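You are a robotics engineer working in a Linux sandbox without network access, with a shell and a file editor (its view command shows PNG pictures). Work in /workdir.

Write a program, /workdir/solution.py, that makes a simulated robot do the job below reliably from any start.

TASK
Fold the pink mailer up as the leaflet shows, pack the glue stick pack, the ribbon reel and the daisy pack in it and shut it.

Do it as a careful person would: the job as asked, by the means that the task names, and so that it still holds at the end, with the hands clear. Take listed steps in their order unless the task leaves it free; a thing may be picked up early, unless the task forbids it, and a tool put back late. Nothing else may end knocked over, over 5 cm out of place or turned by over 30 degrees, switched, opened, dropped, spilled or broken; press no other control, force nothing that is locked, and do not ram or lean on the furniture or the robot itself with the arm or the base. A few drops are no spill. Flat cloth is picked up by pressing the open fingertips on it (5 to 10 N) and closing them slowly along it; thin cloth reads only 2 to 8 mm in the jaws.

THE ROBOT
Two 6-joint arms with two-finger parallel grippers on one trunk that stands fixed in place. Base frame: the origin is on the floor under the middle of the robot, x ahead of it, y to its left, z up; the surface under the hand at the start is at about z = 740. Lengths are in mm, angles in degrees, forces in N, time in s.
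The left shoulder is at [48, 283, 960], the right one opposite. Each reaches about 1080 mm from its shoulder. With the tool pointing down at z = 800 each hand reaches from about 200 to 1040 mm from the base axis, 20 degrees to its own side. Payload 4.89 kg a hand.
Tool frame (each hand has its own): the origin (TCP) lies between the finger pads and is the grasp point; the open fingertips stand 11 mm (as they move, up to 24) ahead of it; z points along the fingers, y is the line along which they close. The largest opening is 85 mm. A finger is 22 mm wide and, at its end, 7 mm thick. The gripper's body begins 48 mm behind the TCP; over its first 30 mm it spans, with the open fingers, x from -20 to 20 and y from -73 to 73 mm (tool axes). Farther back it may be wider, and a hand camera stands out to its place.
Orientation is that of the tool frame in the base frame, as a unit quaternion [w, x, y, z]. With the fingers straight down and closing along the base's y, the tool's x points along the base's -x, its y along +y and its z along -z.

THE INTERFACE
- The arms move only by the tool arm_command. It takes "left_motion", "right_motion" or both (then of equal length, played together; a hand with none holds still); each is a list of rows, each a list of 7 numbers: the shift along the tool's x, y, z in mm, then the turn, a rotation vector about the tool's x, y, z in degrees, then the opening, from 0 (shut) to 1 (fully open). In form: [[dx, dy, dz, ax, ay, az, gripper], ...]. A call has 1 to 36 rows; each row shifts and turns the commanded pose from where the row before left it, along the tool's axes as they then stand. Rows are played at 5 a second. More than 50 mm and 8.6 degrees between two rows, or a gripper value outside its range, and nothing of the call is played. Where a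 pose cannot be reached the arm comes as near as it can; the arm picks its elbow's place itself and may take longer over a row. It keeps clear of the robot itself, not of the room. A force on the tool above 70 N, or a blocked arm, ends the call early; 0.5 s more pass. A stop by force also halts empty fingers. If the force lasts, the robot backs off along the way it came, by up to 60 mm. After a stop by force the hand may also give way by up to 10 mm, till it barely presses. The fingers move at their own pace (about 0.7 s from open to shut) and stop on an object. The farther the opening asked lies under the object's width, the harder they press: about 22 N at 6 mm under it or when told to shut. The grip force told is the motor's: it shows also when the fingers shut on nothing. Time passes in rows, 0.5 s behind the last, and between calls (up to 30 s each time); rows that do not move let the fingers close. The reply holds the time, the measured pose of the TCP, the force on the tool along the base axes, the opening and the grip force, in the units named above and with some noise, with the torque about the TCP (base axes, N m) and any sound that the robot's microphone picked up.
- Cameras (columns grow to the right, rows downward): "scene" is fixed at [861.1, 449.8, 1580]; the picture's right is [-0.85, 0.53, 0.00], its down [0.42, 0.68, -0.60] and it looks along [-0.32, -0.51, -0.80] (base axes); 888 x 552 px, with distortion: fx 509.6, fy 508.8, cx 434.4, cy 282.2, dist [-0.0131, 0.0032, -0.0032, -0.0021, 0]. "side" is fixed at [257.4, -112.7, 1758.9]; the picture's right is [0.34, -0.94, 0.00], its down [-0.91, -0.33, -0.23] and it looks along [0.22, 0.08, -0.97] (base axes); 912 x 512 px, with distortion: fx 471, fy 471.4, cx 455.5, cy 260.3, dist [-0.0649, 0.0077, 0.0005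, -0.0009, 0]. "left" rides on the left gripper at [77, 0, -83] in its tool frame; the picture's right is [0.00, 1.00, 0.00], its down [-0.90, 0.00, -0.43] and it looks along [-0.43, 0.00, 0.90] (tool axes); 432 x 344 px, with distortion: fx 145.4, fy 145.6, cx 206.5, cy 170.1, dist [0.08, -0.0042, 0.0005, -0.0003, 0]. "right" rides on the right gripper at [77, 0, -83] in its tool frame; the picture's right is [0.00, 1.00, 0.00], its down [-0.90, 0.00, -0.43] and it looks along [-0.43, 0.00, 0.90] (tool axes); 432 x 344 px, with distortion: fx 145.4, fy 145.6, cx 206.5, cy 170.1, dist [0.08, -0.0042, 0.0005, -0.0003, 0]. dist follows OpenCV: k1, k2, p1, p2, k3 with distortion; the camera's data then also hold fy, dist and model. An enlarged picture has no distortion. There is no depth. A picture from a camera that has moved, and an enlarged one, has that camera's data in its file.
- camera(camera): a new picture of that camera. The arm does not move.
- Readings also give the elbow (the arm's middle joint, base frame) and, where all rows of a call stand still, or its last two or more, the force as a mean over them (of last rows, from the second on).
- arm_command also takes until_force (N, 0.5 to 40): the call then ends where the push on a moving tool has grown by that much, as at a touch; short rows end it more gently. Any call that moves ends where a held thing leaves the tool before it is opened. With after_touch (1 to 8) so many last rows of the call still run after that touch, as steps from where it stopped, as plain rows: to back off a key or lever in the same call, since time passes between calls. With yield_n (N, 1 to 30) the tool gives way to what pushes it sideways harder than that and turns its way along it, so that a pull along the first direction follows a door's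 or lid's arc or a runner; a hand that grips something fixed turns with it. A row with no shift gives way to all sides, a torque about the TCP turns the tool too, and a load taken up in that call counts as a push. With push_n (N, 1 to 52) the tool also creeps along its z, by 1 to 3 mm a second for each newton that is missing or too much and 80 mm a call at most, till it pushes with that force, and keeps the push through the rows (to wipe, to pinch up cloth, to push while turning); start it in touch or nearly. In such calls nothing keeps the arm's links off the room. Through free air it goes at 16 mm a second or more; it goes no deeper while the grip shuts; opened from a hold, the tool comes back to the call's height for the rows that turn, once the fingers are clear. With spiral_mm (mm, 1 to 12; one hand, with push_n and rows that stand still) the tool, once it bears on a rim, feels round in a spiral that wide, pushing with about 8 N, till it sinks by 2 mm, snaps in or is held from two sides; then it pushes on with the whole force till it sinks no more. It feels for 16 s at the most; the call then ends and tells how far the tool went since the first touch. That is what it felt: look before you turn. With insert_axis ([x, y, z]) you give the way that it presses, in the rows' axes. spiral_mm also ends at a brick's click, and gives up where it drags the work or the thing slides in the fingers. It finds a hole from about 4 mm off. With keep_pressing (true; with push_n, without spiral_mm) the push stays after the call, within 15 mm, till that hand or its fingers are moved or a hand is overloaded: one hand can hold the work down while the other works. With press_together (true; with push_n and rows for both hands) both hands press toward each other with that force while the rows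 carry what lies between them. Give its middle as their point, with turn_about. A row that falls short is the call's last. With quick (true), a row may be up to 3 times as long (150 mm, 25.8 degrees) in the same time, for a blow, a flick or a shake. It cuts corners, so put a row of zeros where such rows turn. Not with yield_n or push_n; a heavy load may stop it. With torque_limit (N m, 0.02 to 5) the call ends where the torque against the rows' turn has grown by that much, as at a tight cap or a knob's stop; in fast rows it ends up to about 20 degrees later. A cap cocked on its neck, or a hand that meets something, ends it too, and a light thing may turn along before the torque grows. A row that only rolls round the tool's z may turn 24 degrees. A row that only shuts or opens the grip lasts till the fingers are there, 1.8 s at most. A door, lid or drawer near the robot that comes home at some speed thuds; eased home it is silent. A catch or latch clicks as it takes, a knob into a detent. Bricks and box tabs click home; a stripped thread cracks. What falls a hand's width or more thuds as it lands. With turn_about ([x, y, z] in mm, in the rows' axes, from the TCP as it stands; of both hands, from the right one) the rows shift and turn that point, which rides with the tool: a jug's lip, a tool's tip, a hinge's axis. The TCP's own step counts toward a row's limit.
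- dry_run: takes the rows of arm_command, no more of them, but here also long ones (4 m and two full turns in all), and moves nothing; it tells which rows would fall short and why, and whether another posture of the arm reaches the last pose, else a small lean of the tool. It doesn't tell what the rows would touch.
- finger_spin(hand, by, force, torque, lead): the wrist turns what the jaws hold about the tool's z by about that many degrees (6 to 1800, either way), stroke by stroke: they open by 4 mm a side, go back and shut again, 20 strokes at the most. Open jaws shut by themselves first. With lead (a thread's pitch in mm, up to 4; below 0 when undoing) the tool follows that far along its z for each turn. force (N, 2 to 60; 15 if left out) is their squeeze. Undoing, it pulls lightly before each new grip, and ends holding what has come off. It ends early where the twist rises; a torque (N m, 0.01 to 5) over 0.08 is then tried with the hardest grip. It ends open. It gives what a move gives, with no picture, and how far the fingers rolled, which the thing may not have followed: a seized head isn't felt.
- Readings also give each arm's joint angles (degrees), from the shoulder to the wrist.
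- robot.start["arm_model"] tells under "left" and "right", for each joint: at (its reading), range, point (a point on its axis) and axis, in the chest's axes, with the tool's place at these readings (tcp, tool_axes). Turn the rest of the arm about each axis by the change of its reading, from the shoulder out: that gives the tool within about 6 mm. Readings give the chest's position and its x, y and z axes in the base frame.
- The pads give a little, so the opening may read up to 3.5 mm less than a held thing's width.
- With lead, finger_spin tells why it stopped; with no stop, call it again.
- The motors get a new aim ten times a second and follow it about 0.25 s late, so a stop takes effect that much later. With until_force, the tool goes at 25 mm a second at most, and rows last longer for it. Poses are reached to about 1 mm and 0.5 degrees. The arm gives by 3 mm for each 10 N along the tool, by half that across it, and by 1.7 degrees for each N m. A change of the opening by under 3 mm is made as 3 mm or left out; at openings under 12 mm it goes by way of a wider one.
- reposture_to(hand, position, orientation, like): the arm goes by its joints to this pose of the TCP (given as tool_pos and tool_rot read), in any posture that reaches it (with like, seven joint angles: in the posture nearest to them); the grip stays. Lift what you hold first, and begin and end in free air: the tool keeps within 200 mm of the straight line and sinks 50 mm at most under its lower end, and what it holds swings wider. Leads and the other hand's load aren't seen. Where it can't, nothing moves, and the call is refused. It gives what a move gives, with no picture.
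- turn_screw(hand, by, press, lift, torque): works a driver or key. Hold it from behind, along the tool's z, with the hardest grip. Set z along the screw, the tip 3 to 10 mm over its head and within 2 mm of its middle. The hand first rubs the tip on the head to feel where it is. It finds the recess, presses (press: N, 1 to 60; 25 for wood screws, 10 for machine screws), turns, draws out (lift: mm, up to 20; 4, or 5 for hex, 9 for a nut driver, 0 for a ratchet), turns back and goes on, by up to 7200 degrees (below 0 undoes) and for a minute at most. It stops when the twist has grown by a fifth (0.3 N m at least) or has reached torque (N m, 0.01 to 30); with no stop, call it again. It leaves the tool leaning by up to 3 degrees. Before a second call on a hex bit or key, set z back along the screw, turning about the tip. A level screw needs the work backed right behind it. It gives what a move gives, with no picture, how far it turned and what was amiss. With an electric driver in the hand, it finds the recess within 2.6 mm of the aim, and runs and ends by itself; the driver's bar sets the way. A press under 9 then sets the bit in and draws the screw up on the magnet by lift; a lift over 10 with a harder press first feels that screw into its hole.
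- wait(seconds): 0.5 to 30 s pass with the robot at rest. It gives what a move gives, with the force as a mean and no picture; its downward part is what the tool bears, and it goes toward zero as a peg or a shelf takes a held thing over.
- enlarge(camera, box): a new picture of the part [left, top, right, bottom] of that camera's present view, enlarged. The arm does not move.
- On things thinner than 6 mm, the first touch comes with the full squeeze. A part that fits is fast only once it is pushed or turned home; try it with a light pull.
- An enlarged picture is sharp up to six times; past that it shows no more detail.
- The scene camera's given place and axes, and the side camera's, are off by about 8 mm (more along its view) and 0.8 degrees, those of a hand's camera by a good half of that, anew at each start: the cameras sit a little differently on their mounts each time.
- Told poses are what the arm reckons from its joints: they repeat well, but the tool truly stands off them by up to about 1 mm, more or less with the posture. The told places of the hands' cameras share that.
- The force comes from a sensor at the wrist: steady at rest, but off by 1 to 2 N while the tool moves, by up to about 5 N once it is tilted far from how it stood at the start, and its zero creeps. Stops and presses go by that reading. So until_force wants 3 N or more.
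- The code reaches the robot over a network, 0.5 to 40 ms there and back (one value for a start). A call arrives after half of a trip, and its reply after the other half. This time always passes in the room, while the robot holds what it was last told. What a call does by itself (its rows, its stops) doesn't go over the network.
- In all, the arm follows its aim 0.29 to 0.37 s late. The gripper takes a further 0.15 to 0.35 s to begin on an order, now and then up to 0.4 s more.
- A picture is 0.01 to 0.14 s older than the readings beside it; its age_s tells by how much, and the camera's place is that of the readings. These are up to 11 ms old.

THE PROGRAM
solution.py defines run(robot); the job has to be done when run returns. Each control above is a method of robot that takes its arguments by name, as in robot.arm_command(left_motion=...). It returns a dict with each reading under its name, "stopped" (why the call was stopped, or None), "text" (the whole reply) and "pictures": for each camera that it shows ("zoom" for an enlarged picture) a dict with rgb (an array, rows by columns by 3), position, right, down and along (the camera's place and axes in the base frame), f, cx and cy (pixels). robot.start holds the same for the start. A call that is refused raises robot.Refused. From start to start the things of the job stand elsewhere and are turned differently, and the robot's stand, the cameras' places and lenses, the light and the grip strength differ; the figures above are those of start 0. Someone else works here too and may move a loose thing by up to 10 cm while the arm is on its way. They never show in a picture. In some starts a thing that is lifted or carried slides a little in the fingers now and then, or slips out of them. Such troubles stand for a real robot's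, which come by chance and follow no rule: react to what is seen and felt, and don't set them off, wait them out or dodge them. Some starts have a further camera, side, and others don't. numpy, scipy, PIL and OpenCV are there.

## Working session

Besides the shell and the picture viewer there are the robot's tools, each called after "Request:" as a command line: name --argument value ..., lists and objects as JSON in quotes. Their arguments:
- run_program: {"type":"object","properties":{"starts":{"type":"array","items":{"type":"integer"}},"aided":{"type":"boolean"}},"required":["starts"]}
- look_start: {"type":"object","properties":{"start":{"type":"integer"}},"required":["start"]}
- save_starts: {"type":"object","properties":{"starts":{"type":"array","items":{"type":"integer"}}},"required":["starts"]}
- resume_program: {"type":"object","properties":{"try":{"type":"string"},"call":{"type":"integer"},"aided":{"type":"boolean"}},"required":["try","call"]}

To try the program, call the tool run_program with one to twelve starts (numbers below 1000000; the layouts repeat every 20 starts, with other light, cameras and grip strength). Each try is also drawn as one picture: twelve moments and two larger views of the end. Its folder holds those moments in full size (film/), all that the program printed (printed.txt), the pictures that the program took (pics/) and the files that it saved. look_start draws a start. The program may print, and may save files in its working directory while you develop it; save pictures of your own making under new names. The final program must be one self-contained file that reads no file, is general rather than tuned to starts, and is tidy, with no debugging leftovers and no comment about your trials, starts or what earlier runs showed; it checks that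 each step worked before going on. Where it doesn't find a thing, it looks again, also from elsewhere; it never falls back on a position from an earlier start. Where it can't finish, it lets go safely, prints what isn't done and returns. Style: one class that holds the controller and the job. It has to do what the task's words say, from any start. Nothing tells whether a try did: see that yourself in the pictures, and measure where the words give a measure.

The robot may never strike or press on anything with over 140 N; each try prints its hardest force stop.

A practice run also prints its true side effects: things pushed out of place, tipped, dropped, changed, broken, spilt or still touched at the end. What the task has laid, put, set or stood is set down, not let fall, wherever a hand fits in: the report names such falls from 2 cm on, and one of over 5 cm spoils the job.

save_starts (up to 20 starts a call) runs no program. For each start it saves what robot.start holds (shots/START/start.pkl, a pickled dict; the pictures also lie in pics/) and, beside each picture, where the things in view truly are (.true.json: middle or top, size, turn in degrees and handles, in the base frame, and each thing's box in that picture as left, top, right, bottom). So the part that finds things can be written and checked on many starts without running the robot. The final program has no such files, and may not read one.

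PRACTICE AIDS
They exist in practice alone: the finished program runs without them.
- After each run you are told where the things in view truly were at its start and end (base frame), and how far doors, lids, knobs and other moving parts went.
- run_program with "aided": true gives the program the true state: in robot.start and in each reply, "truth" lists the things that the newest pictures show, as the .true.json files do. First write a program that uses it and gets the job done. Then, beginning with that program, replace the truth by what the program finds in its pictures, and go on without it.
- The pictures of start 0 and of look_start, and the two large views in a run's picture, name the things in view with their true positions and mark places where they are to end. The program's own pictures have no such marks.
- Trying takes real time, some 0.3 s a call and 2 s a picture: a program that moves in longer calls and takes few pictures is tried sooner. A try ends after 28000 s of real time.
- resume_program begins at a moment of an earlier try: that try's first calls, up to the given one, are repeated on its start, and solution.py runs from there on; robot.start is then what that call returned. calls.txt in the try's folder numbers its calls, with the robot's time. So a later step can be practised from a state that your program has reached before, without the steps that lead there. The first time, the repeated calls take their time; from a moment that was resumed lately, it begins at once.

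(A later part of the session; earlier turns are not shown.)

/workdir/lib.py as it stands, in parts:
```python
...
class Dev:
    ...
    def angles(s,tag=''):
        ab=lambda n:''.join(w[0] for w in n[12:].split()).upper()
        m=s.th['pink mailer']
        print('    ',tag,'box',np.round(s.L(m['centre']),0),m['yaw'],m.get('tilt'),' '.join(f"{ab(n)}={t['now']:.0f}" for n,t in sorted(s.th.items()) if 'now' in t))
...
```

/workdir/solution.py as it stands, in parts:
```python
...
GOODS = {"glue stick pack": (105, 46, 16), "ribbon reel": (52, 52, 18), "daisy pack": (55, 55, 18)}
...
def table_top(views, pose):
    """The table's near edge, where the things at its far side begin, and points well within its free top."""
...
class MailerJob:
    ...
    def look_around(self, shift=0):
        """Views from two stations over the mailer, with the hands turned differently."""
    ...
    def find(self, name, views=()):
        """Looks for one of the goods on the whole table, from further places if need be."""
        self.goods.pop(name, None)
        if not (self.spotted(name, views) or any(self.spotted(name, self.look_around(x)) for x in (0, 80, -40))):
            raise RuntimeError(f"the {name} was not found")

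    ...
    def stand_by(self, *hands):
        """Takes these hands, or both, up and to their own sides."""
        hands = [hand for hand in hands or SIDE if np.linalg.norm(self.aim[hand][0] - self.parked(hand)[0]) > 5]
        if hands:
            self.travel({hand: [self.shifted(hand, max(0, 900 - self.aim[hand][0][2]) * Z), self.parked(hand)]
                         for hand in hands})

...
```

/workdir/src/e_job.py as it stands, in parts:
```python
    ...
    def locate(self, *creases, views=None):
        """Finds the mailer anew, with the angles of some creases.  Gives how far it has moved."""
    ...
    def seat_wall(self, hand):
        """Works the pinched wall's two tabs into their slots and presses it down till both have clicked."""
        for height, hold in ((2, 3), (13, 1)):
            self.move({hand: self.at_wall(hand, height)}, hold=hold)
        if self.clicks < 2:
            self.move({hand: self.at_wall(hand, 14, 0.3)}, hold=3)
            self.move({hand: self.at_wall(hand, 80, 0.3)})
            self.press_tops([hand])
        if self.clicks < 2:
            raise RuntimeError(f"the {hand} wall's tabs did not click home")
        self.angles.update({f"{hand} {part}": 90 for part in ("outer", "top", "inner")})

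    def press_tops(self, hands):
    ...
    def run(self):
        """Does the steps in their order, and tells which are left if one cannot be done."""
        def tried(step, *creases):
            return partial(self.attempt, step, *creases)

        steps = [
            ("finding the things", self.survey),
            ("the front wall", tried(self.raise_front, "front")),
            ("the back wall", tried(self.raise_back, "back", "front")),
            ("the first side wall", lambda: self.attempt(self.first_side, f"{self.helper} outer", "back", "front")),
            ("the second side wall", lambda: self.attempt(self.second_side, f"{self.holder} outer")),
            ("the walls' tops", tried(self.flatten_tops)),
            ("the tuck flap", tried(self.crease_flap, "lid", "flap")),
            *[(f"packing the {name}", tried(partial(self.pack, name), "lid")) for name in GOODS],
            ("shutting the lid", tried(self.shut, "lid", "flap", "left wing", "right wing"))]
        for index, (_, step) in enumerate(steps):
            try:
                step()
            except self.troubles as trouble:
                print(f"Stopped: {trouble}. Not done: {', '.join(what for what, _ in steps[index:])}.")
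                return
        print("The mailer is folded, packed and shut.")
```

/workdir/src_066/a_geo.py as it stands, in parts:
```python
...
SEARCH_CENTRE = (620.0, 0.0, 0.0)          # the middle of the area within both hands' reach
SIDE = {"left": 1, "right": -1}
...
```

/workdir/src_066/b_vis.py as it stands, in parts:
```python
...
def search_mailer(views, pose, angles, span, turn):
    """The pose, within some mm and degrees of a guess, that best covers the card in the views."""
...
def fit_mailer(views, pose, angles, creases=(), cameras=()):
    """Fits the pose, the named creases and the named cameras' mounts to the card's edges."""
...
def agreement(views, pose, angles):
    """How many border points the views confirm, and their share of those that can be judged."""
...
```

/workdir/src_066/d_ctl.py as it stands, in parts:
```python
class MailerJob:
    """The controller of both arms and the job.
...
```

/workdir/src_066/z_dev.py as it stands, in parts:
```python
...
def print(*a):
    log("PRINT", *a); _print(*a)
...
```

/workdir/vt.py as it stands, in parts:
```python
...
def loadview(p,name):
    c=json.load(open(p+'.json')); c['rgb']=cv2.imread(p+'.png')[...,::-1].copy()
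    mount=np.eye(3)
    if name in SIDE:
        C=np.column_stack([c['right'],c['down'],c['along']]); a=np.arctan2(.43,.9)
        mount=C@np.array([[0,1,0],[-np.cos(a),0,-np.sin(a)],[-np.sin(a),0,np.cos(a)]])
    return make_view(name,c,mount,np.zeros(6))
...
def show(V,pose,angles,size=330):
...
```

View /workdir/runs/069_start507/film.png

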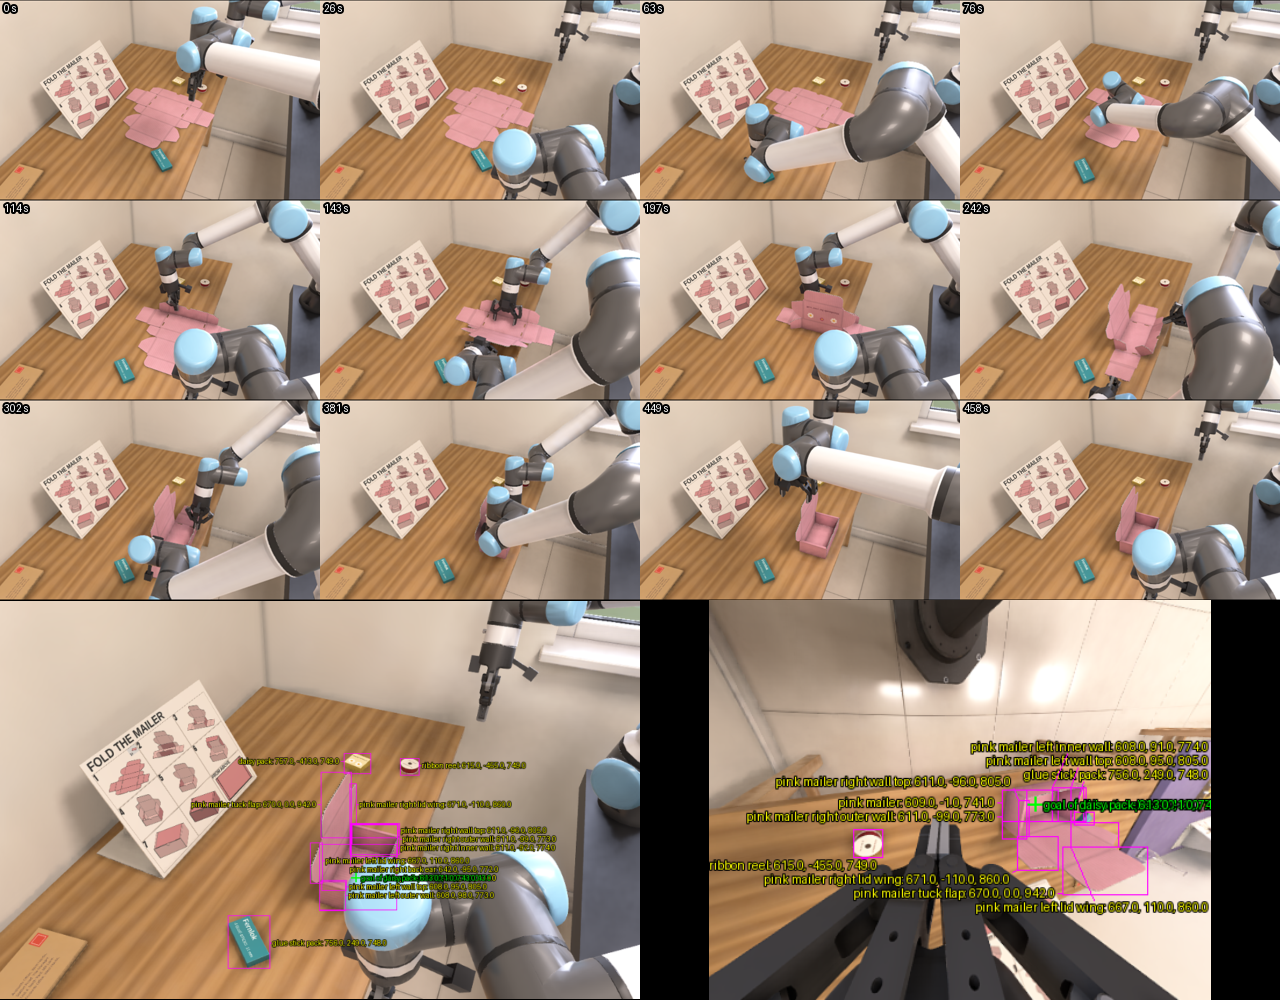

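```bash
cd /workdir && cat src/a_geo.py
```

```text
"""Folds the pink mailer, packs the three goods into it and shuts it.

The mailer is followed by fitting a model of its creased panels to the cameras' pictures.  In the
leaflet's order, the front and back walls are raised, the ears turned in and the side walls rolled
over them; then the goods are laid in, and the wings, the tuck flap and the lid are brought home.

Mailer frame: the origin is on the table under the middle of the base panel, X runs along the
base's length, Y toward the lid and Z up.  A pose is (x, y, yaw) in the robot's base frame.
Lengths are in mm, angles in degrees.
"""
import re
from functools import partial

import cv2
import numpy as np
from scipy.optimize import least_squares
from scipy.spatial import cKDTree
from scipy.spatial.transform import Rotation

X, Y, Z = np.eye(3)
TABLE = 740.0
SEARCH_CENTRE = (620.0, 0.0, 0.0)          # the middle of the area within both hands' reach
SIDE = {"left": 1, "right": -1}
OTHER = {"left": "right", "right": "left"}
STROKE = 85.0
FIRST_JOINT = np.array([60.0, 420.0])      # of the left arm; the right one mirrors it
GOODS = {"glue stick pack": (105, 46, 16), "ribbon reel": (52, 52, 18), "daisy pack": (55, 55, 18)}
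AREA_IN_BOX = {"glue stick pack": 1800, "ribbon reel": 1300, "daisy pack": 3100}    # the daisies' with the reel's
GOOD_MATCH = 0.75
GRIP_HEIGHT = 7.0                          # of the fingertips over a thing's underside
UPRIGHT_REACH = 860.0                      # from the first joint, with the fingers straight down
LID_HINGE = np.array([0, 56.5, 64.5])
LID_LENGTH = 109.6
FLAP_AT_REST = 56.0                        # the angle that the folded tuck flap springs back to
CREASE_RANGES = {"front": (-8, 100), "back": (-8, 106), "outer": (-8, 100),
                 "lid": (-48, 94), "flap": (-8, 100), "wing": (-8, 100)}
AROUND = ((1, 0), (0, 1), (-1, 0), (0, -1))


# ---------------------------------------------------------------- geometry

def sin(angle):
    return np.sin(np.radians(angle))


def cos(angle):
    return np.cos(np.radians(angle))


def wrap(angle):
    return (angle + 180) % 360 - 180


def unit(v):
    return np.asarray(v, float) / np.linalg.norm(v)


def rot(axis, angle):
    """The matrix of a turn about an axis."""
    return Rotation.from_rotvec(unit(axis) * np.radians(angle)).as_matrix()


def frame(z, x):
    """Tool axes with the fingers along z and the camera toward x."""
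    z = unit(z)
    x = unit(x - z * (x @ z))
    return np.column_stack([x, np.cross(z, x), z])


def lean(toward, angle, camera):
    """Tool axes for fingers that point down, with the body leaning toward a level direction."""
    return frame(-Z * cos(angle) - unit(toward) * sin(angle), camera)


def finger_reach(opening):
    """How far the fingertips stand ahead of the TCP."""
    def swing(half):
        return np.sqrt(57.15 ** 2 - (half - 5.1) ** 2)
    return 11 + 0.95 * (swing(STROKE * opening / 2) - swing(STROKE / 2))


def against(point, normal, axes, half=5.0):
    """Where the shut fingertips' middle is when they just touch a plane from its normal's side."""
    return point + normal * (11 * abs(normal @ axes[:, 0]) + half * abs(normal @ axes[:, 1]))


def unrolled(hand, position, z):
    """Tool axes at a TCP position and finger direction with the last joint at zero."""
    w = (position - 242 * z)[:2] - FIRST_JOINT * [1, SIDE[hand]]
    a = np.arctan2(w[1], w[0]) + SIDE[hand] * np.arcsin(min(1, 134 / np.linalg.norm(w)))
    return frame(z, np.cross([-np.sin(a), np.cos(a), 0], z))


def roll_of(hand, position, axes):
    """The last joint's angle at a tool pose."""
    local = unrolled(hand, position, axes[:, 2]).T @ axes
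    return np.degrees(np.arctan2(local[1, 0], local[0, 0]))


def steps_between(start, end, step, turn):
    """How many steps of at most so many mm and degrees lie between two waypoints."""
    angle = np.degrees(Rotation.from_matrix(start[1].T @ end[1]).magnitude())
    return int(np.ceil(max(np.linalg.norm(end[0] - start[0]) / step, angle / turn, 1)))


def straight(start, end, count):
    """Waypoints in even steps from one waypoint to another."""
    turn = Rotation.from_matrix(start[1].T @ end[1]).as_rotvec()
    return [(start[0] + (end[0] - start[0]) * t, start[1] @ Rotation.from_rotvec(turn * t).as_matrix(), end[2])
            for t in np.arange(1, count + 1) / count]


def swung(hand, start, end):
    """Waypoints from one waypoint to another that roll the way the last joint allows."""
    first, last = roll_of(hand, *start[:2]), roll_of(hand, *end[:2])
    angle = abs(last - first) + np.degrees(np.arccos(np.clip(start[1][:, 2] @ end[1][:, 2], -1, 1)))
    count = int(np.ceil(max(np.linalg.norm(end[0] - start[0]) / 45, angle / 7.5, 1)))
    path = []
    for t in np.arange(1, count + 1) / count:
        position = start[0] + (end[0] - start[0]) * t
        axes = unrolled(hand, position, unit(start[1][:, 2] * (1 - t) + end[1][:, 2] * t))
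        path.append((position, axes @ rot(Z, first + (last - first) * t), end[2]))
    return path


def command_rows(start, path):
    """The rows of arm_command that lead from one waypoint through others."""
    return [[float(v) for v in (*(a[1].T @ (b[0] - a[0])),
                                *Rotation.from_matrix(a[1].T @ b[1]).as_rotvec(degrees=True), b[2])]
            for a, b in zip([start] + path, path)]


def place(pose, points):
    """Points of the mailer's frame in the base frame."""
    return np.asarray(points, float) @ rot(Z, pose[2]).T + [pose[0], pose[1], TABLE]


def poses_between(start, end):
    """Poses that take the mailer from one pose to another, turning about the blank's middle."""
    turn = wrap(end[2] - start[2])
    a, b = place(start, 60 * Y), place(end, 60 * Y)
    count = int(max(abs(turn) / 6, np.linalg.norm(b - a) / 25)) + 1
    poses = []
    for t in np.arange(1, count + 1) / count:
        yaw = start[2] + turn * t
        poses.append(np.r_[(a + (b - a) * t - rot(Z, yaw) @ (60 * Y))[:2], yaw])
    return poses


def stretch(hand, point):
    """Level distance of a point from the hand's first joint."""
    return np.linalg.norm(np.asarray(point)[..., :2] - FIRST_JOINT * [1, SIDE[hand]], axis=-1)


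def along_lid(angle):
    """Direction from hinge to free edge of a panel that is turned forward from upright."""
    return np.array([0, -sin(angle), cos(angle)])


# ---------------------------------------------------------------- the mailer's panels

def mailer_panels():
    """For each panel: parent, a point and the axis of its crease, and its outline when flat."""
    def mirrored(half):
        return half + [(-x, y) for x, y in half[::-1]]

    notch = [(10 * cos(a), -119.4 + 10 * sin(a)) for a in (75, 45, 20, 0)]
    panels = {
        "base": (None, None, None, mirrored([(98.3, -56.5), (98.3, 56.5)])),
        "front": ("base", (0, -56.5), -X, mirrored(notch + [(95, -119.4), (95, -56.5)])),
        "back": ("base", (0, 56.5), X, mirrored([(95, 56.5), (95, 119.4)])),
        "lid": ("back", (0, 119.4), X, mirrored([(87, 119.4), (87, 229)])),
        "flap": ("lid", (0, 229), X, mirrored([(82.5, 229), (82.5, 268), (76, 280), (64, 286)]))}
    ear = [(95, 59), (147, 59), (147, 102), (122, 116), (95, 117)]
    wing = [(87, 122), (101, 124), (121, 139.5), (134.5, 157), (140.6, 172), (140.6, 204), (87, 223)]
    sides = {
        "front ear": ("front", 95, [(x, -y) for x, y in ear]),
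        "back ear": ("back", 95, ear),
        "outer": ("base", 98.3, [(98.3, -58), (161.3, -58), (161.3, 58), (98.3, 58)]),
        "top": ("{} outer", 161.3, [(161.3, -55), (168, -55), (168, 55), (161.3, 55)]),
        "inner": ("{} top", 168, [(168, -54), (229, -51), (229, 51), (168, 54)]),
        "wing": ("lid", 87, wing)}
    for hand, sign in SIDE.items():
        for name, (parent, crease, outline) in sides.items():
            panels[f"{hand} {name}"] = (parent.format(hand), (-sign * crease, 0), sign * Y,
                                        [(-sign * x, y) for x, y in outline])
    return panels


def rim(outline, spacing):
    """Points along a polygon, with the outward normals there."""
    corners = np.array(outline, float)
    following = np.roll(corners, -1, 0)
    way = np.sign(np.sum(corners[:, 0] * following[:, 1] - corners[:, 1] * following[:, 0]))
    points, normals = [], []
    for a, b in zip(corners, following):
        count = max(1, round(np.linalg.norm(b - a) / spacing))
        points += [a + (b - a) * (i + 0.5) / count for i in range(count)]
        normals += [way * unit([b[1] - a[1], a[0] - b[0]])] * count
    return np.array(points), np.array(normals)


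PANELS = mailer_panels()
RIMS = {name: rim(panel[3], 6) for name, panel in PANELS.items()}
PANEL_ENDS = np.cumsum([len(points) for points, _ in RIMS.values()])[:-1]


def mailer_rims(angles):
    """Rim points of all panels at these crease angles, their outward and their face normals."""
    frames, points, outward, faces = {}, [], [], []
    for name, (parent, crease, axis, _) in PANELS.items():
        turn, shift = np.eye(3), np.zeros(3)
        if parent:
            fold, centre = rot(axis, angles.get(name, 0)), np.array([*crease, 1.5])
            turn, shift = frames[parent]
            turn, shift = turn @ fold, shift + turn @ (centre - fold @ centre)
        frames[name] = turn, shift
        flat, normals = RIMS[name]
        points.append(flat @ turn[:, :2].T + 1.5 * turn[:, 2] + shift)
        outward.append(normals @ turn[:, :2].T)
        faces.append(np.tile(turn[:, 2], (len(flat), 1)))
    return np.vstack(points), np.vstack(outward), np.vstack(faces)
```

```bash
cd /workdir && cat src/b_vis.py src/d_ctl.py; cat vt.py; cat runs/069_start507/pics/226_scene.json
```

```text
# ---------------------------------------------------------------- pictures

def make_view(name, picture, mount, error):
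    """A picture with its camera, and maps that tell card (+1) from wood (-1)."""
    view = {key: np.asarray(picture[key], float) for key in ("position", "right", "down", "along")}
    view.update(name=name, mount=mount, error=error, rgb=np.asarray(picture["rgb"], np.float32),
                focal=np.array([picture["f"], picture.get("fy", picture["f"])]),
                centre=np.array([picture["cx"], picture["cy"]]),
                dist=np.asarray(picture["dist"] if "dist" in picture else np.zeros(5), float))
    r, g, b = np.moveaxis(np.log(cv2.GaussianBlur(view["rgb"], (0, 0), 0.6) + 8), 2, 0)
    lit = r > np.log(70)
    view["blue"] = b - g
    view["pale"] = (lit & (b - g > -0.15) & ((r - g > 0.13) | (r > np.log(240)))).astype(np.float32)
    view["wood"] = (lit & (g - b > np.maximum(0.17, 0.55 * (r - g))) & (r - g > 0.05)).astype(np.float32)
    view["card"] = (lit & (b - g > -0.1) & (r - g > 0.12 - 2 * np.maximum(0, b - g))) - view["wood"]
    return view


def camera_of(view, error=None):
    """The camera's place and axes, corrected by a shift and a turn on its mount."""
    error = view["error"] if error is None else error
    turn = Rotation.from_rotvec(view["mount"] @ np.radians(error[3:])).as_matrix()
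    return (view["position"] + view["mount"] @ error[:3],
            turn @ np.column_stack([view["right"], view["down"], view["along"]]))


def project(view, points, error=None):
    """Pixels of points of the base frame, and whether each lies before the lens."""
    eye, axes = camera_of(view, error)
    local = (points - eye) @ axes
    x, y = np.moveaxis(local[..., :2] / np.maximum(local[..., 2:], 10), -1, 0)
    r2 = x * x + y * y
    ahead = (local[..., 2] > 10) & (r2 < 4)
    shrink = np.sqrt(4 / np.maximum(r2, 4))
    x, y, r2 = x * shrink, y * shrink, np.minimum(r2, 4)
    k1, k2, p1, p2, k3 = view["dist"]
    radial = 1 + r2 * (k1 + r2 * (k2 + r2 * k3))
    bent = np.stack([x * radial + 2 * p1 * x * y + p2 * (r2 + 2 * x * x),
                     y * radial + p1 * (r2 + 2 * y * y) + 2 * p2 * x * y], -1)
    return bent * view["focal"] + view["centre"], ahead


def sample(image, pixels):
    """Values of an image at a two-dimensional array of pixels; zero outside it."""
    return cv2.remap(image, pixels.astype(np.float32), None, cv2.INTER_LINEAR)


def grid(xs, ys, height):
    """Level points at a height over the table, in rows along x and columns along y."""
    return np.stack([*np.meshgrid(xs, ys, indexing="ij"), np.full((len(xs), len(ys)), TABLE + height)], -1)


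def from_above(view, key, points):
    """One of a view's maps as it looks on a level grid."""
    pixels, ahead = project(view, points)
    return sample(view[key], np.where(ahead[..., None], pixels, -9))


def facing(view, pose, rims, error=None):
    """The rims of the card's faces that are turned to the camera, in the base frame."""
    points, faces = place(pose, rims[0]), rims[2] @ rot(Z, pose[2]).T
    toward = np.sum((view["position"] - points) * faces, 1, keepdims=True)
    return points + 1.5 * faces * np.tanh(toward / 10)


def silhouette(view, pose, rims):
    """Mask of the pixels that the mailer would cover."""
    mask = np.zeros(view["blue"].shape, np.uint8)
    pixels, _ = project(view, facing(view, pose, rims))
    for panel in np.split(np.round(pixels * 8).astype(np.int32), PANEL_ENDS):
        cv2.fillPoly(mask, [panel], 1, shift=3)
    return cv2.morphologyEx(mask, cv2.MORPH_CLOSE, np.ones((3, 3), np.uint8)).astype(np.float32)


def contour(view, pose, rims):
    """Which rim points lie on the silhouette's border: indices, pixels, normals, pixels per mm."""
    points, turn = facing(view, pose, rims), rot(Z, pose[2])
    pixels, ahead = project(view, points)
    tangent = project(view, points + np.cross(rims[2], rims[1]) @ turn.T)[0] - pixels
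    normals = tangent[:, ::-1] * [1, -1] / (np.linalg.norm(tangent, axis=1, keepdims=True) + 1e-9)
    outward = project(view, points + rims[1] @ turn.T)[0] - pixels
    normals *= np.sign(np.sum(normals * outward, 1, keepdims=True))
    cover = sample(silhouette(view, pose, rims), pixels[:, None] + normals[:, None] * np.c_[[-3, 2.5, 5]])
    index = np.flatnonzero(ahead & (cover[:, 0] > 0.9) & (cover[:, 1:].max(1) < 0.1))
    scale = view["focal"][0] / ((points[index] - view["position"]) @ view["along"])
    return index, pixels[index], normals[index], scale


def card_edges(view, pose, rims, reach):
    """Steps from card to wood within some mm of the border: indices, pixels, normals, pixels per mm."""
    index, pixels, normals, scale = contour(view, pose, rims)
    if not len(index):
        return index, pixels, normals, scale
    steps = np.arange(-20, 20.1, 0.5)
    line = pixels[:, None] + normals[:, None] * steps[:, None]
    blue, pale, wood = (sample(view[key], line) for key in ("blue", "pale", "wood"))
    inside, outside = np.roll(blue, 4, 1), np.roll(blue, -4, 1)
    level = blue - (inside + outside) / 2
    after = np.roll(level, -1, 1)
    crossing = ((level >= 0) & (after < 0) & (inside - outside > 0.12) & (np.roll(pale, 5, 1) > 0.7)
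                & (np.roll(wood, -6, 1) > 0.7) & (abs(steps) <= np.clip(reach * scale, 1.5, 16)[:, None]))
    best = np.argmin(np.where(crossing, abs(steps), 99), 1)
    rows = np.flatnonzero(crossing.any(1))
    a, b = level[rows, best[rows]], after[rows, best[rows]]
    found = pixels[rows] + normals[rows] * (steps[best[rows]] + 0.5 * a / (a - b))[:, None]
    return index[rows], found, normals[rows], scale[rows]


def search_mailer(views, pose, angles, span, turn):
    """The pose, within some mm and degrees of a guess, that best covers the card in the views."""
    rims = mailer_rims(angles)
    for step, turn_step in ((20, 10), (6, 3)):
        shifts = np.arange(-(span // step), span // step + 1) * step
        offsets = grid(shifts, shifts, -TABLE).reshape(-1, 1, 3)
        yaws = pose[2] + np.arange(-(turn // turn_step), turn // turn_step + 1) * turn_step
        scores = np.zeros((len(yaws), len(offsets)))
        for view in views:
            index = contour(view, pose, rims)[0][::2] if angles else FLAT_BORDER
            card = cv2.GaussianBlur(view["card"], (0, 0), 1.5)
            for i, yaw in enumerate(yaws if len(index) else []):
                for way in (-1, 1):
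                    points = place([*pose[:2], yaw], rims[0][index] + way * (step / 2 + 3) * rims[1][index])
                    pixels, ahead = project(view, points + offsets)
                    scores[i] -= way * np.sum(sample(card, pixels) * ahead, 1)
        i, j = np.unravel_index(np.argmax(scores - 0.01 * np.linalg.norm(offsets[:, 0], axis=1)), scores.shape)
        pose, span, turn = np.array([*(pose[:2] + offsets[j, 0, :2]), yaws[i]]), 18, 9
    return pose


def search_angle(views, pose, angles, name):
    """The angle of one crease at which the mailer best covers the card in the views."""
    def cover(angle):
        rims = mailer_rims({**angles, name: angle})
        return sum(np.sum(silhouette(view, pose, rims) * view["card"]) for view in views)
    low, high = CREASE_RANGES[name.split()[-1]]
    return max(range(low + 8, high - 2, 8), key=lambda angle: cover(angle) - abs(angle - angles.get(name, 0)))


def fit_mailer(views, pose, angles, creases=(), cameras=()):
    """Fits the pose, the named creases and the named cameras' mounts to the card's edges."""
    guess = np.r_[pose, [angles.get(name, 0) for name in creases], np.zeros(6 * len(cameras))]
    mounts = [[4.5] * 3 + [0.45] * 3 if name in SIDE else [9] * 3 + [0.8] * 3 for name in cameras]
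    spread = np.r_[20, 20, 8, [12] * len(creases), np.ravel(mounts)]
    bounds = np.tile([-np.inf, np.inf], (len(guess), 1))
    for i, name in enumerate(creases):
        bounds[3 + i] = CREASE_RANGES[name.split()[-1]]

    def unpack(x):
        errors = dict(zip(cameras, x[3 + len(creases):].reshape(-1, 6)))
        return x[:3], {**angles, **dict(zip(creases, x[3:]))}, errors

    def residuals(x):
        at, folds, errors = unpack(x)
        rims = mailer_rims(folds) if creases else start_rims
        parts = [0.5 * (x - guess) / spread]
        for view, (index, found, normals, _) in zip(views, edges):
            pixels, _ = project(view, facing(view, at, [r[index] for r in rims]), errors.get(view["name"]))
            parts.append(0.7 * np.sum((pixels - found) * normals, 1))
        return np.concatenate(parts)

    x = guess
    for reach in (18, 9, 4):
        start_rims = mailer_rims(unpack(x)[1])
        edges = [card_edges(view, x[:3], start_rims, reach) for view in views]
        x = least_squares(residuals, np.clip(x, bounds[:, 0] + 1, bounds[:, 1] - 1), bounds=bounds.T,
                          loss="cauchy", f_scale=reach / 6, x_scale=spread, max_nfev=12).x
        for view in views:
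            view["error"] = unpack(x)[2].get(view["name"], view["error"])
    return unpack(x)[:2]


def agreement(views, pose, angles):
    """How many border points the views confirm, and their share of those that can be judged."""
    rims, confirmed, denied = mailer_rims(angles), 0, 0
    for view in views:
        index, pixels, normals, scale = contour(view, pose, rims)
        if len(index):
            offsets = normals * (2.5 + 3 * scale)[:, None]
            pairs = np.stack([pixels - offsets, pixels + offsets])
            (inside, outside), colours = sample(view["card"], pairs), np.log(sample(view["rgb"], pairs) + 8)
            confirmed += np.sum((inside > 0.5) & (outside < -0.5))
            alike = (np.ptp(colours[0] - colours[1], axis=1) < 0.1) & (colours[..., 0].min(0) > np.log(128))
            pink = colours[1, :, 0] - colours[1, :, 1] > 0.2
            more_card = (np.minimum(inside, outside) > 0.5) & alike & pink
            denied += np.sum((inside < -0.5) | more_card)
    return confirmed, confirmed / max(1, confirmed + denied)


def flat_border():
    """Indices of rim points on the flat blank's outer border."""
    points, outward, _ = mailer_rims({})
    polygons = [np.float32(panel[3]) for panel in PANELS.values()]
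    return np.flatnonzero([all(cv2.pointPolygonTest(polygon, tuple(p), False) < 0 for polygon in polygons)
                           for p in (points + 10 * outward)[:, :2]])[::3]


FLAT_BORDER = flat_border()


class MailerJob:
    """The controller of both arms and the job.

    A waypoint is (TCP position, tool axes, opening) in the base frame.  The holder is the hand that
    pinches the front wall, the helper the other one, and the packer the one that took the last of
    the goods.  A step that fails raises RuntimeError.
    """

    def __init__(self, robot):
        self.robot = robot
        self.troubles = RuntimeError, ValueError, robot.Refused
        self.reading = robot.start
        self.aim = {hand: (*self.measured(hand), min(1.0, self.width(hand) / STROKE)) for hand in SIDE}
        self.errors = {name: np.zeros(6) for name in robot.start["pictures"]}
        self.holder, self.helper, self.packer = "left", "right", "right"
        self.busy = "left"                          # the hand that moved last
        self.crept = set()                          # hands whose aim a press has shifted
        self.clicks = 0                             # of the tabs of the wall being folded
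        self.pose = np.array(SEARCH_CENTRE)         # of the mailer
        self.angles = {}                            # of its creases; flat where missing
        self.goods = {}                             # poses of those that lie on the table
        self.near = self.far = self.free = None     # the table's free top
        self.front_grip = 55.0                      # how far off its middle the front wall is pinched
        self.carried = None                         # hand, name and the waypoint it was taken at
        self.reel = None                            # where the reel lies in the box

    # ------------------------------------------------------------ readings

    def listen(self, reply):
        self.clicks += str(reply.get("heard", "")).count("click")
        return reply

    def take(self, reply):
        self.reading = self.listen(reply)
        return reply

    def measured(self, hand):
        w, *xyz = self.reading[f"{hand}_tool_rot"]
        return np.array(self.reading[f"{hand}_tool_pos"], float), Rotation.from_quat([*xyz, w]).as_matrix()

    def width(self, hand):
        return self.reading[f"{hand}_width"]

    def force(self, hand):
        return np.array(self.reading.get(f"{hand}_mean force", self.reading[f"{hand}_contact_force"]), float)

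    def local(self, point):
        """A point of the base frame in the mailer's frame."""
        return (point - place(self.pose, [0, 0, 0])) @ rot(Z, self.pose[2])

    def tip(self, hand, offset=0):
        """Where the fingertips are, in the mailer's frame."""
        position, axes = self.measured(hand)
        return self.local(position + axes @ (finger_reach(self.width(hand) / STROKE) * Z + offset))

    # ------------------------------------------------------------ motion

    def at(self, tip, axes, opening=0.0, offset=0):
        """The waypoint for a place of the fingertips and tool axes in the mailer's frame."""
        axes = rot(Z, self.pose[2]) @ axes
        return place(self.pose, tip) - axes @ (finger_reach(opening) * Z + offset), axes, opening

    def shifted(self, hand, shift=0, back=0, opening=None):
        """The hand's aim, shifted in the base frame and drawn back along the fingers."""
        position, axes, now = self.aim[hand]
        return position + shift - back * axes[:, 2], axes, now if opening is None else opening

    def parked(self, hand):
        """A waypoint out of the way, from which the hand's camera sees the mailer."""
        return np.array([450, 380 * SIDE[hand], 1000.0]), lean(SIDE[hand] * Y, 22, -X), 0.0

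    def resync(self, hand):
        """Takes the measured pose as the hand's aim."""
        self.aim[hand] = (*self.measured(hand), self.aim[hand][2])
        self.crept.discard(hand)

    def move(self, paths, step=40, turn=8, hold=0, **options):
        """Takes hands in straight lines through their waypoints, then holds still for some rows."""
        paths = {hand: path if isinstance(path, list) else [path] for hand, path in paths.items()}
        rows = {hand: [self.aim[hand]] for hand in paths}
        for i in range(max(map(len, paths.values()))):
            legs = {hand: (rows[hand][-1], path[min(i, len(path) - 1)]) for hand, path in paths.items()}
            count = max(steps_between(*leg, step, turn) for leg in legs.values())
            for hand, leg in legs.items():
                rows[hand] += straight(*leg, count)
        hold = max(hold, any(hand in self.crept for hand in paths))
        rows = {hand: path[1:] + path[-1:] * hold for hand, path in rows.items()}
        done = self.play({hand: path[:36] for hand, path in rows.items()}, options)
        rest = {hand: path[done:] for hand, path in rows.items() if done is not None and path[done:]}
        if rest:
            self.move(rest, 49.5, 8.55, **options)

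    def play(self, rows, options):
        """One arm_command.  Gives the number of rows played, or None after a touch that was asked for."""
        motions = {f"{hand}_motion": command_rows(self.aim[hand], path) for hand, path in rows.items()}
        reply = self.take(self.robot.arm_command(**motions, **options))
        self.busy = next(iter(rows))
        count = len(rows[self.busy])
        stopped = reply["stopped"] or next((key for key in reply if "out of reach" in key), None)
        if stopped:
            row = re.search(r"row (\d+)", stopped)
            count = min(count, int(row.group(1))) if row else count
        self.aim.update({hand: path[count - 1] for hand, path in rows.items()})
        if stopped:
            for hand in SIDE:
                self.resync(hand)
            if "held thing left" in stopped:
                if self.carried:
                    raise RuntimeError(f"the {self.carried[1]} slipped from the fingers")
                return count - 1
            if "until_force" in options and "as much as was asked" in stopped:
                return None
            raise RuntimeError(stopped)
        for hand in rows:
            if "push_n" in options:
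                position, axes = self.measured(hand)
                give = axes @ (self.force(hand) @ axes * [0.22, 0.22, 0.33])
                self.aim[hand] = position - give, axes, self.aim[hand][2]
                self.crept.add(hand)
            elif hand in self.crept and np.linalg.norm(self.force(hand)) < 2.5:
                self.resync(hand)
        return count

    def travel(self, paths):
        """Like move, for long ways that end in free air."""
        routes = {}
        for hand, path in paths.items():
            path = path if isinstance(path, list) else [path]
            routes[hand] = [p for leg in zip([self.aim[hand]] + path, path) for p in swung(hand, *leg)]
        self.move(routes, 49, 8.5, 2)
        for hand in paths:
            if np.linalg.norm(self.force(hand)) < 6:
                self.resync(hand)

    def press(self, hand, force, way=-Z, rows=5, **options):
        """Creeps along a direction of the mailer's frame until the hand pushes with this force."""
        axis = self.aim[hand][1].T @ rot(Z, self.pose[2]) @ unit(way)
        self.play({hand: [self.aim[hand]] * (rows + 1)}, dict(options, push_n=force, insert_axis=axis.tolist()))

    def wait(self, seconds):
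        self.take(self.robot.wait(seconds=seconds))

    # ------------------------------------------------------------ looking

    def view(self, name, picture=None):
        picture = picture or self.listen(self.robot.camera(camera=name))["pictures"][name]
        mount = self.measured(name)[1] if name in SIDE else np.eye(3)
        return make_view(name, picture, mount, self.errors[name])

    def look(self):
        return [self.view(name) for name in self.errors]
import sys,glob,json,pickle,time,os
for f in('a_geo','b_vis','c_goods'):
    if os.path.exists(f'/workdir/src/{f}.py'): exec(open(f'/workdir/src/{f}.py').read())
np.set_printoptions(suppress=True,precision=1,linewidth=200)
def truth(d):
    T={}
    for f in glob.glob(d+'/pics/*.true.json'):
        t=json.load(open(f)); t=t if isinstance(t,list) else t.get('things',t)
        for x in t: T[x['name']]=x
    return T
def loadview(p,name):
    c=json.load(open(p+'.json')); c['rgb']=cv2.imread(p+'.png')[...,::-1].copy()
    mount=np.eye(3)
    if name in SIDE:
        C=np.column_stack([c['right'],c['down'],c['along']]); a=np.arctan2(.43,.9)
        mount=C@np.array([[0,1,0],[-np.cos(a),0,-np.sin(a)],[-np.sin(a),0,np.cos(a)]])
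    return make_view(name,c,mount,np.zeros(6))
SH=sorted(glob.glob('/workdir/shots/*'),key=lambda s:int(s.split('/')[-1]))
def draw(v,pose,angles,k=2):
    im=cv2.resize(v['rgb'][...,::-1].astype('u1'),None,fx=k,fy=k,interpolation=cv2.INTER_CUBIC); rims=mailer_rims(angles)
    for p in contour(v,pose,rims)[1]: cv2.circle(im,tuple(int(q) for q in (p+.5)*k),1,(255,0,0),-1)
    for p in card_edges(v,pose,rims,4)[1]: cv2.circle(im,tuple(int(q) for q in (p+.5)*k),1,(0,160,0),-1)
    return im
def runviews(d,want=lambda s:True):
    """views taken in a dev run, with what was known then"""
    S=pickle.load(open(d+'/shots.pkl','rb')); F=sorted(glob.glob(d+'/pics/*.png')); F=[f for f in F if 'zoom' not in f]
    first=[f for f in F if '/000_' in f]; rest=[f for f in F if '/000_' not in f]; out=[]
    for s in S:
        f=[x for x in first if x.endswith(s['name']+'.png')][0] if s['n']==0 else rest.pop(0)
        assert f.endswith(s['name']+'.png'),(f,s['name'])
        if not want(s): continue
        c=json.load(open(f[:-4]+'.json')); c['rgb']=cv2.imread(f)[...,::-1].copy()
        v=make_view(s['name'],c,s['mount'],s['error']); v['shot']=s; v['file']=f; out.append(v)
    return out
def R_(p): return sorted(glob.glob(f'/workdir/runs/{p}'))
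NAMES={'pink mailer front wall':'front','pink mailer back wall':'back','pink mailer lid':'lid','pink mailer tuck flap':'flap'}
for h in SIDE:
    for a,b in(('front ear','front ear'),('back ear','back ear'),('outer wall','outer'),('wall top','top'),('inner wall','inner'),('lid wing','wing')): NAMES[f'pink mailer {h} {a}']=f'{h} {b}'
def true_state(T):
    m=T['pink mailer']; return np.array([*m['centre'][:2],m['yaw']]),{NAMES[n]:t['now'] for n,t in T.items() if n in NAMES}
def groups(d):
    G=[]
    for v in runviews(d):
        s=v['shot']
        if G and G[-1][-1]['shot']['where']==s['where'] and s['name'] not in [x['name'] for x in G[-1]] and s['n']-G[-1][-1]['shot']['n']<=1: G[-1].append(v)
        else: G.append([v])
    return G
def show(V,pose,angles,size=330):
    out=[]; rims=mailer_rims(angles)
    for v in V:
        im=v['rgb'][...,::-1].astype('u1').copy(); P,ah=project(v,place(pose,rims[0])); H,W=im.shape[:2]
        P=P[ah&(P>0).all(1)&(P<[W,H]).all(1)]
        if len(P)<5: out.append(np.zeros((size,size,3),'u1')); continue
        c=(P.min(0)+P.max(0))/2; k=size/((P.max(0)-P.min(0)).max()+24); M=np.array([[k,0,size/2-k*c[0]],[0,k,size/2-k*c[1]]])
        im=cv2.warpAffine(im,M,(size,size),flags=cv2.INTER_CUBIC)
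        index,pixels,normals,scale=contour(v,pose,rims)
        if len(index):
            off=normals*(2.5+3*scale)[:,None]; i,o=sample(v['card'],np.stack([pixels-off,pixels+off]))
            for p,a,b in zip(pixels,i,o):
                col=(0,170,0) if a>.5 and b<-.5 else (0,0,255) if a<-.5 else (255,0,0) if b>.5 else (0,0,0)
                cv2.circle(im,tuple(int(x) for x in M@[*p,1]),2 if col[0] or col[2] else 1,col,-1)
        cv2.putText(im,f"{v['shot']['n']} {v['name']}",(3,14),0,.5,(0,255,255),1); out.append(im)
    return np.hstack(out+[np.zeros((size,size,3),'u1')]*(4-len(out)))
{"position": [379.1, 802.2, 1629.6], "right": [-0.9221, -0.3869, 0.0], "down": [-0.244, 0.5816, -0.776], "along": [0.3002, -0.7156, -0.6307], "f": 742.0, "cx": 434.4, "cy": 282.2, "fy": 740.8, "dist": [-0.0131, 0.0032, -0.0032, -0.0021, 0], "model": "radial", "age_s": 0.088}
```

```bash
cd /workdir && cat > t8.py <<'EOF'
exec(open('vt.py').read())
d='runs/069_start507/pics/'
def L(n):
    out=[]
    for i,nm in enumerate(('scene','right','left','side')):
        v=loadview(d+'%03d_%s'%(n+i,nm),nm); v['shot']={'n':n+i}; out.append(v)
    return out
V=L(3)+L(8)
pose=search_mailer(V,np.array(SEARCH_CENTRE),{},300,180)
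pose,_=fit_mailer(V,pose,{},cameras=['scene','right','left','side'])
print(pose,agreement(V,pose,{}))
E={v['name']:v['error'] for v in V}
def LL(*ns):
    V=sum((L(n) for n in ns),[])
    for v in V: v['error']=E[v['name']]
    return V
exec(open('src/d_ctl.py').read()+open('src/e_job.py').read())
j=MailerJob.__new__(MailerJob)
ears={'left back ear':-30,'right back ear':-30}
j.pose=np.array([610,0,-90.]); j.angles={'front':90,'back':89,**ears}
j.locate('back',views=LL(125)); print('before ears',j.pose,j.angles)
j.angles.update({'left back ear':88,'left front ear':88})
j.locate('left outer','back','front',views=LL(148,153)); print('after slip',j.pose,j.angles)
j.angles['front']=90
j.locate('back',views=LL(164)); print('regrip',j.pose,j.angles)
for h in SIDE:
    j.angles.update({f'{h} {p}':90 for p in('outer','top','inner')}); j.angles.update({f'{h} {p} ear':88 for p in('front','back')})
A=dict(j.angles); P=j.pose.copy()
for name,ang in (('as left',A),('back 90',{**A,'back':90})):
    for ns in ((226,),(236,241)):
        V=LL(*ns); p,a=fit_mailer(V,P,ang); print(name,ns,p,agreement(V,p,a))
V=LL(226); p,a=fit_mailer(V,P,A); p2,a2=fit_mailer(V,P,{**A,'back':90})
cv2.imwrite('o1.png',np.vstack([show(V,p,a),show(V,p2,a2)]))
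EOF
timeout 500 python3 t8.py
```

```text
[ 737.2 -191.    -5.7] (np.int64(1545), np.float64(0.998062015503876))
before ears [609.7  -0.4 -90.4] {'front': 90, 'back': np.float64(87.85854966023888), 'left back ear': -30, 'right back ear': -30}
after slip [633.1  -0.7 -87.5] {'front': np.float64(37.80004415589985), 'back': np.float64(80.10017076111619), 'left back ear': 88, 'right back ear': -30, 'left front ear': 88, 'left outer': np.float64(0.7137477898663022)}
regrip [609.7   0.6 -89.4] {'front': 90, 'back': np.float64(80.40251403070363), 'left back ear': 88, 'right back ear': -30, 'left front ear': 88, 'left outer': np.float64(0.7137477898663022)}
as left (226,) [610.1   0.8 -89. ] (np.int64(398), np.float64(0.7107142857142857))
as left (236, 241) [608.6   0.1 -88.8] (np.int64(1123), np.float64(0.7212588310854207))
back 90 (226,) [610.3   0.8 -89.1] (np.int64(432), np.float64(0.9863013698630136))
back 90 (236, 241) [609.7   0.1 -88.7] (np.int64(1484), np.float64(0.9795379537953796))
```

```bash
cd /workdir && cp solution.py solution_069.py && cp -r src src_069 && python3 - <<'EOF'
p='src/e_job.py'; s=open(p).read()
a='''        """Works the pinched wall's two tabs into their slots and presses it down till both have clicked."""
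'''
b='''        """Works the pinched wall's two tabs into their slots and presses it down till both have clicked.

        The seated wall holds the front and back walls square by their ears.
        """
'''
assert s.count(a)==1; s=s.replace(a,b)
a='''        self.angles.update({f"{hand} {part}": 90 for part in ("outer", "top", "inner")})
'''
b='''        self.angles.update({f"{hand} {part}": 90 for part in ("outer", "top", "inner")}, front=90, back=90)
'''
assert s.count(a)==1; s=s.replace(a,b)
a='''tried(self.flatten_tops)),'''
b='''tried(self.flatten_tops, "lid")),'''
assert s.count(a)==1; s=s.replace(a,b)
open(p,'w').write(s)
EOF
./build.sh final; diff solution_069.py solution.py; cat mont.py; timeout 300 python3 mont.py 069
```

```text
1495 solution.py
1220c1220,1223
<         """Works the pinched wall's two tabs into their slots and presses it down till both have clicked."""
---
>         """Works the pinched wall's two tabs into their slots and presses it down till both have clicked.
> 
>         The seated wall holds the front and back walls square by their ears.
>         """
1229c1232
<         self.angles.update({f"{hand} {part}": 90 for part in ("outer", "top", "inner")})
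---
>         self.angles.update({f"{hand} {part}": 90 for part in ("outer", "top", "inner")}, front=90, back=90)
1478c1481
<             ("the walls' tops", tried(self.flatten_tops)),
---
>             ("the walls' tops", tried(self.flatten_tops, "lid")),
import sys
exec(open('vt.py').read())
def crop(f,size=200):
    v=loadview(f[:-4],f.split('_')[-1][:-4])
    P,_=project(v,np.array([[595+a,b,740+c] for a in(-75,75) for b in(-115,115) for c in(0,70)],float))
    c=(P.min(0)+P.max(0))/2; k=size/(P.max(0)-P.min(0)).max(); M=np.array([[k,0,size/2-k*c[0]],[0,k,size/2-k*c[1]]])
    return cv2.warpAffine(cv2.imread(f),M,(size,size),flags=cv2.INTER_CUBIC)
T=[]
for d in R_(sys.argv[1]+'*'):
    F=sorted(glob.glob(d+'/pics/*.png'),key=lambda f:int(os.path.basename(f).split('_')[0]))
    S=[i for i,f in enumerate(F) if f.endswith('scene.png')]
    peek=F[S[-3]-1]; end=[f for f in F[S[-1]:] if f.endswith('left.png')][0]
    t=np.hstack([crop(peek),crop(end)]); cv2.putText(t,d.split('start')[1],(3,16),0,.6,(0,255,255),2); T.append(t)
while len(T)%3: T.append(T[0]*0)
cv2.imwrite('o3.png',np.vstack([np.hstack(T[i:i+3]) for i in range(0,len(T),3)]))
```

View /workdir/o3.png

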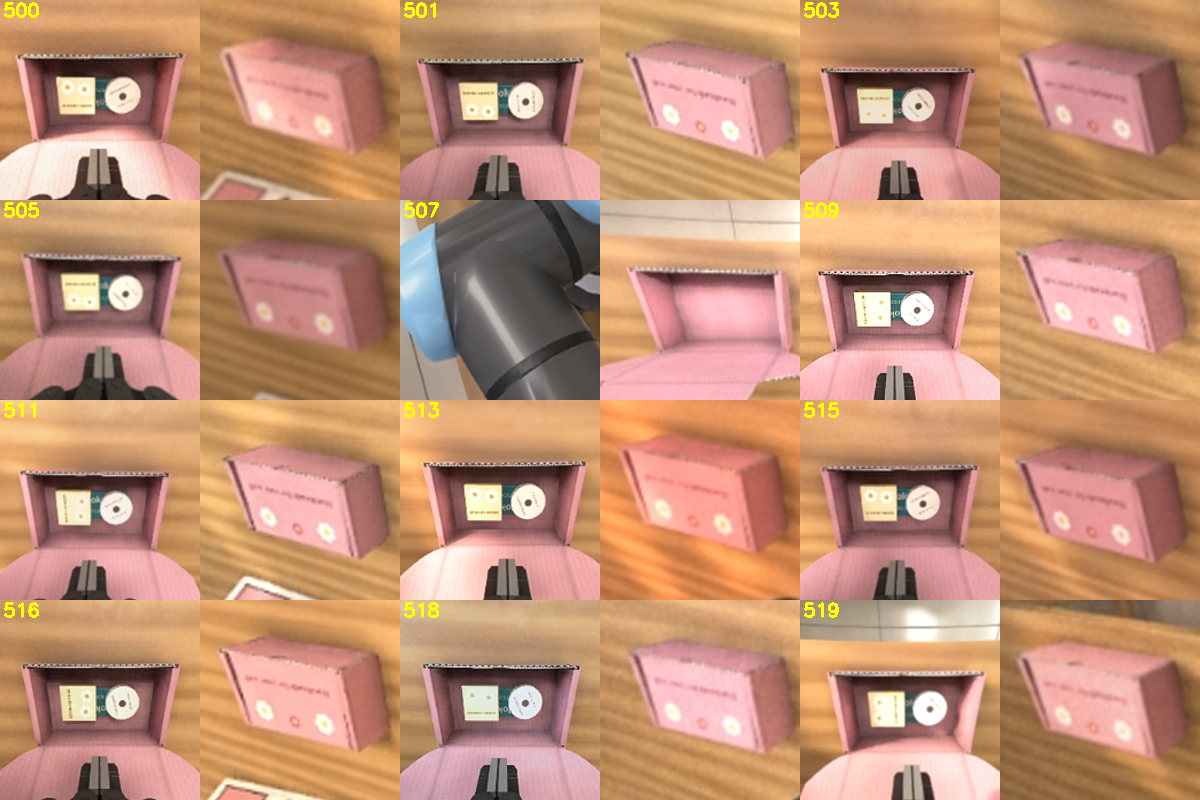

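Request:
run_program --starts '[507]'

```text
start 507: the program ran to its end; ended at 547 s after 286 calls; force stops 0; side effects: none; picture: runs/070_start507/film.png
truly, at the start (base frame, mm): pink mailer middle [736.0, -194.0, 741.0], turned -6.0 degrees; glue stick pack middle [640.0, 143.0, 748.0], turned 139.0 degrees; pink mailer inside top [737.0, -190.0, 743.0], turned -6.0 degrees; ribbon reel middle [617.0, -401.0, 749.0], turned -20.0 degrees; daisy pack middle [757.0, -413.0, 749.0], turned -13.0 degrees; pink mailer left front ear middle [607.0, -267.0, 741.0], turned to -0.0 degrees (shut 90.0, open 0.0); pink mailer left lid wing middle [646.0, -8.0, 741.0], turned to 0.0 degrees (shut 90.0, open 0.0); pink mailer left inner wall middle [538.0, -172.0, 741.0], turned to 0.0 degrees (shut 90.0, open 0.0); pink mailer left wall top middle [572.0, -176.0, 741.0], turned to -0.0 degrees (shut 90.0, open 0.0); pink mailer left outer wall middle [607.0, -180.0, 741.0], turned to -0.0 degrees (shut 90.0, open 0.0); pink mailer left back ear middle [627.0, -95.0, 741.0], turned to 0.0 degrees (shut 90.0, open 0.0); pink mailer front wall middle [727.0, -281.0, 741.0], turned to 0.0 degrees (shut 90.0, open 0.0); pink mailer lid middle [756.0, -21.0, 741.0], turned to -0.0 degrees (shut 90.0, open 0.0); pink mailer tuck flap middle [765.0, 61.0, 741.0], turned to -0.0 degrees (shut 90.0, open 0.0); pink mailer back wall middle [746.0, -107.0, 741.0], turned to -0.0 degrees (shut 90.0, open 0.0); pink mailer right lid wing middle [865.0, -33.0, 741.0], turned to 0.0 degrees (shut 90.0, open 0.0)
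truly, at the end (base frame, mm): pink mailer left wall top middle [601.0, 98.0, 805.0], turned to 89.1 degrees (shut 90.0, open 0.0); pink mailer right wall top middle [606.0, -92.0, 804.0], turned to 91.7 degrees (shut 90.0, open 0.0); pink mailer left outer wall middle [601.0, 102.0, 773.0], turned to 89.6 degrees (shut 90.0, open 0.0); pink mailer left inner wall middle [601.0, 95.0, 774.0], turned to 90.3 degrees (shut 90.0, open 0.0); pink mailer left lid wing middle [603.0, 91.0, 779.0], turned to 89.0 degrees (shut 90.0, open 0.0); pink mailer right outer wall middle [606.0, -95.0, 773.0], turned to 89.6 degrees (shut 90.0, open 0.0); pink mailer right inner wall middle [606.0, -88.0, 773.0], turned to 87.7 degrees (shut 90.0, open 0.0); pink mailer right lid wing middle [607.0, -84.0, 779.0], turned to 89.0 degrees (shut 90.0, open 0.0)
truly, parts that move: pink mailer left front ear turns from 90 (shut) to 0 (open) degrees: -0 at the start, -0 to 165.2 on the way, 89.5 at the end; pink mailer left lid wing turns from 90 (shut) to 0 (open) degrees: 0 at the start, 0 to 97.2 on the way, 89 at the end; pink mailer left inner wall turns from 90 (shut) to 0 (open) degrees: 0 at the start, 0 to 108.7 on the way, 90.3 at the end; pink mailer left wall top turns from 90 (shut) to 0 (open) degrees: -0 at the start, -0.1 to 98.9 on the way, 89.1 at the end; pink mailer left outer wall turns from 90 (shut) to 0 (open) degrees: -0 at the start, -0.1 to 90.5 on the way, 89.6 at the end; pink mailer left back ear turns from 90 (shut) to 0 (open) degrees: 0 at the start, -56.4 to 157.7 on the way, 89.5 at the end; pink mailer front wall turns from 90 (shut) to 0 (open) degrees: 0 at the start, 0 to 91.3 on the way, 89.3 at the end; pink mailer lid turns from 90 (shut) to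 0 (open) degrees: -0 at the start, -50.3 to 91.5 on the way, 91.5 at the end
The mailer is folded, packed and shut.
```

```bash
cd /workdir && cp solution.py solution_070.py && cat > t9.py <<'EOF'
src=open('t8.py').read().split("def LL")[0]
exec(src)
near,far,free=table_top(V,pose)
tail=f'''

class Resumed(MailerJob):
    def survey(self):
        self.errors={{k:np.array(v) for k,v in { {k:[float(x) for x in v] for k,v in E.items()} !r}.items()}}
        self.holder,self.helper="right","left"
        self.near,self.far={float(near)},{float(far)}
        self.free=np.array({np.round(free).tolist()})
        self.pose=np.array([609.7,-0.4,-90.4])
        self.angles={{'front':90,'back':87.9,'left back ear':88,'right back ear':-30,'left front ear':88}}
        views=self.look_around()
        self.locate('left outer','back','front',views=views)
        print(self.pose,self.angles)
        for name in GOODS: self.find(name,views)
        self.stand_by()
    def raise_front(self): pass
    def raise_back(self): pass

def run(robot):
    Resumed(robot).run()
'''
open('solution.py','w').write(open('solution_070.py').read()+tail)
EOF
timeout 300 python3 t9.py && python3 -m py_compile solution.py && wc solution.py
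```

```text
[ 737.2 -191.    -5.7] (np.int64(1545), np.float64(0.998062015503876))
  1515  12962 107604 solution.py
```

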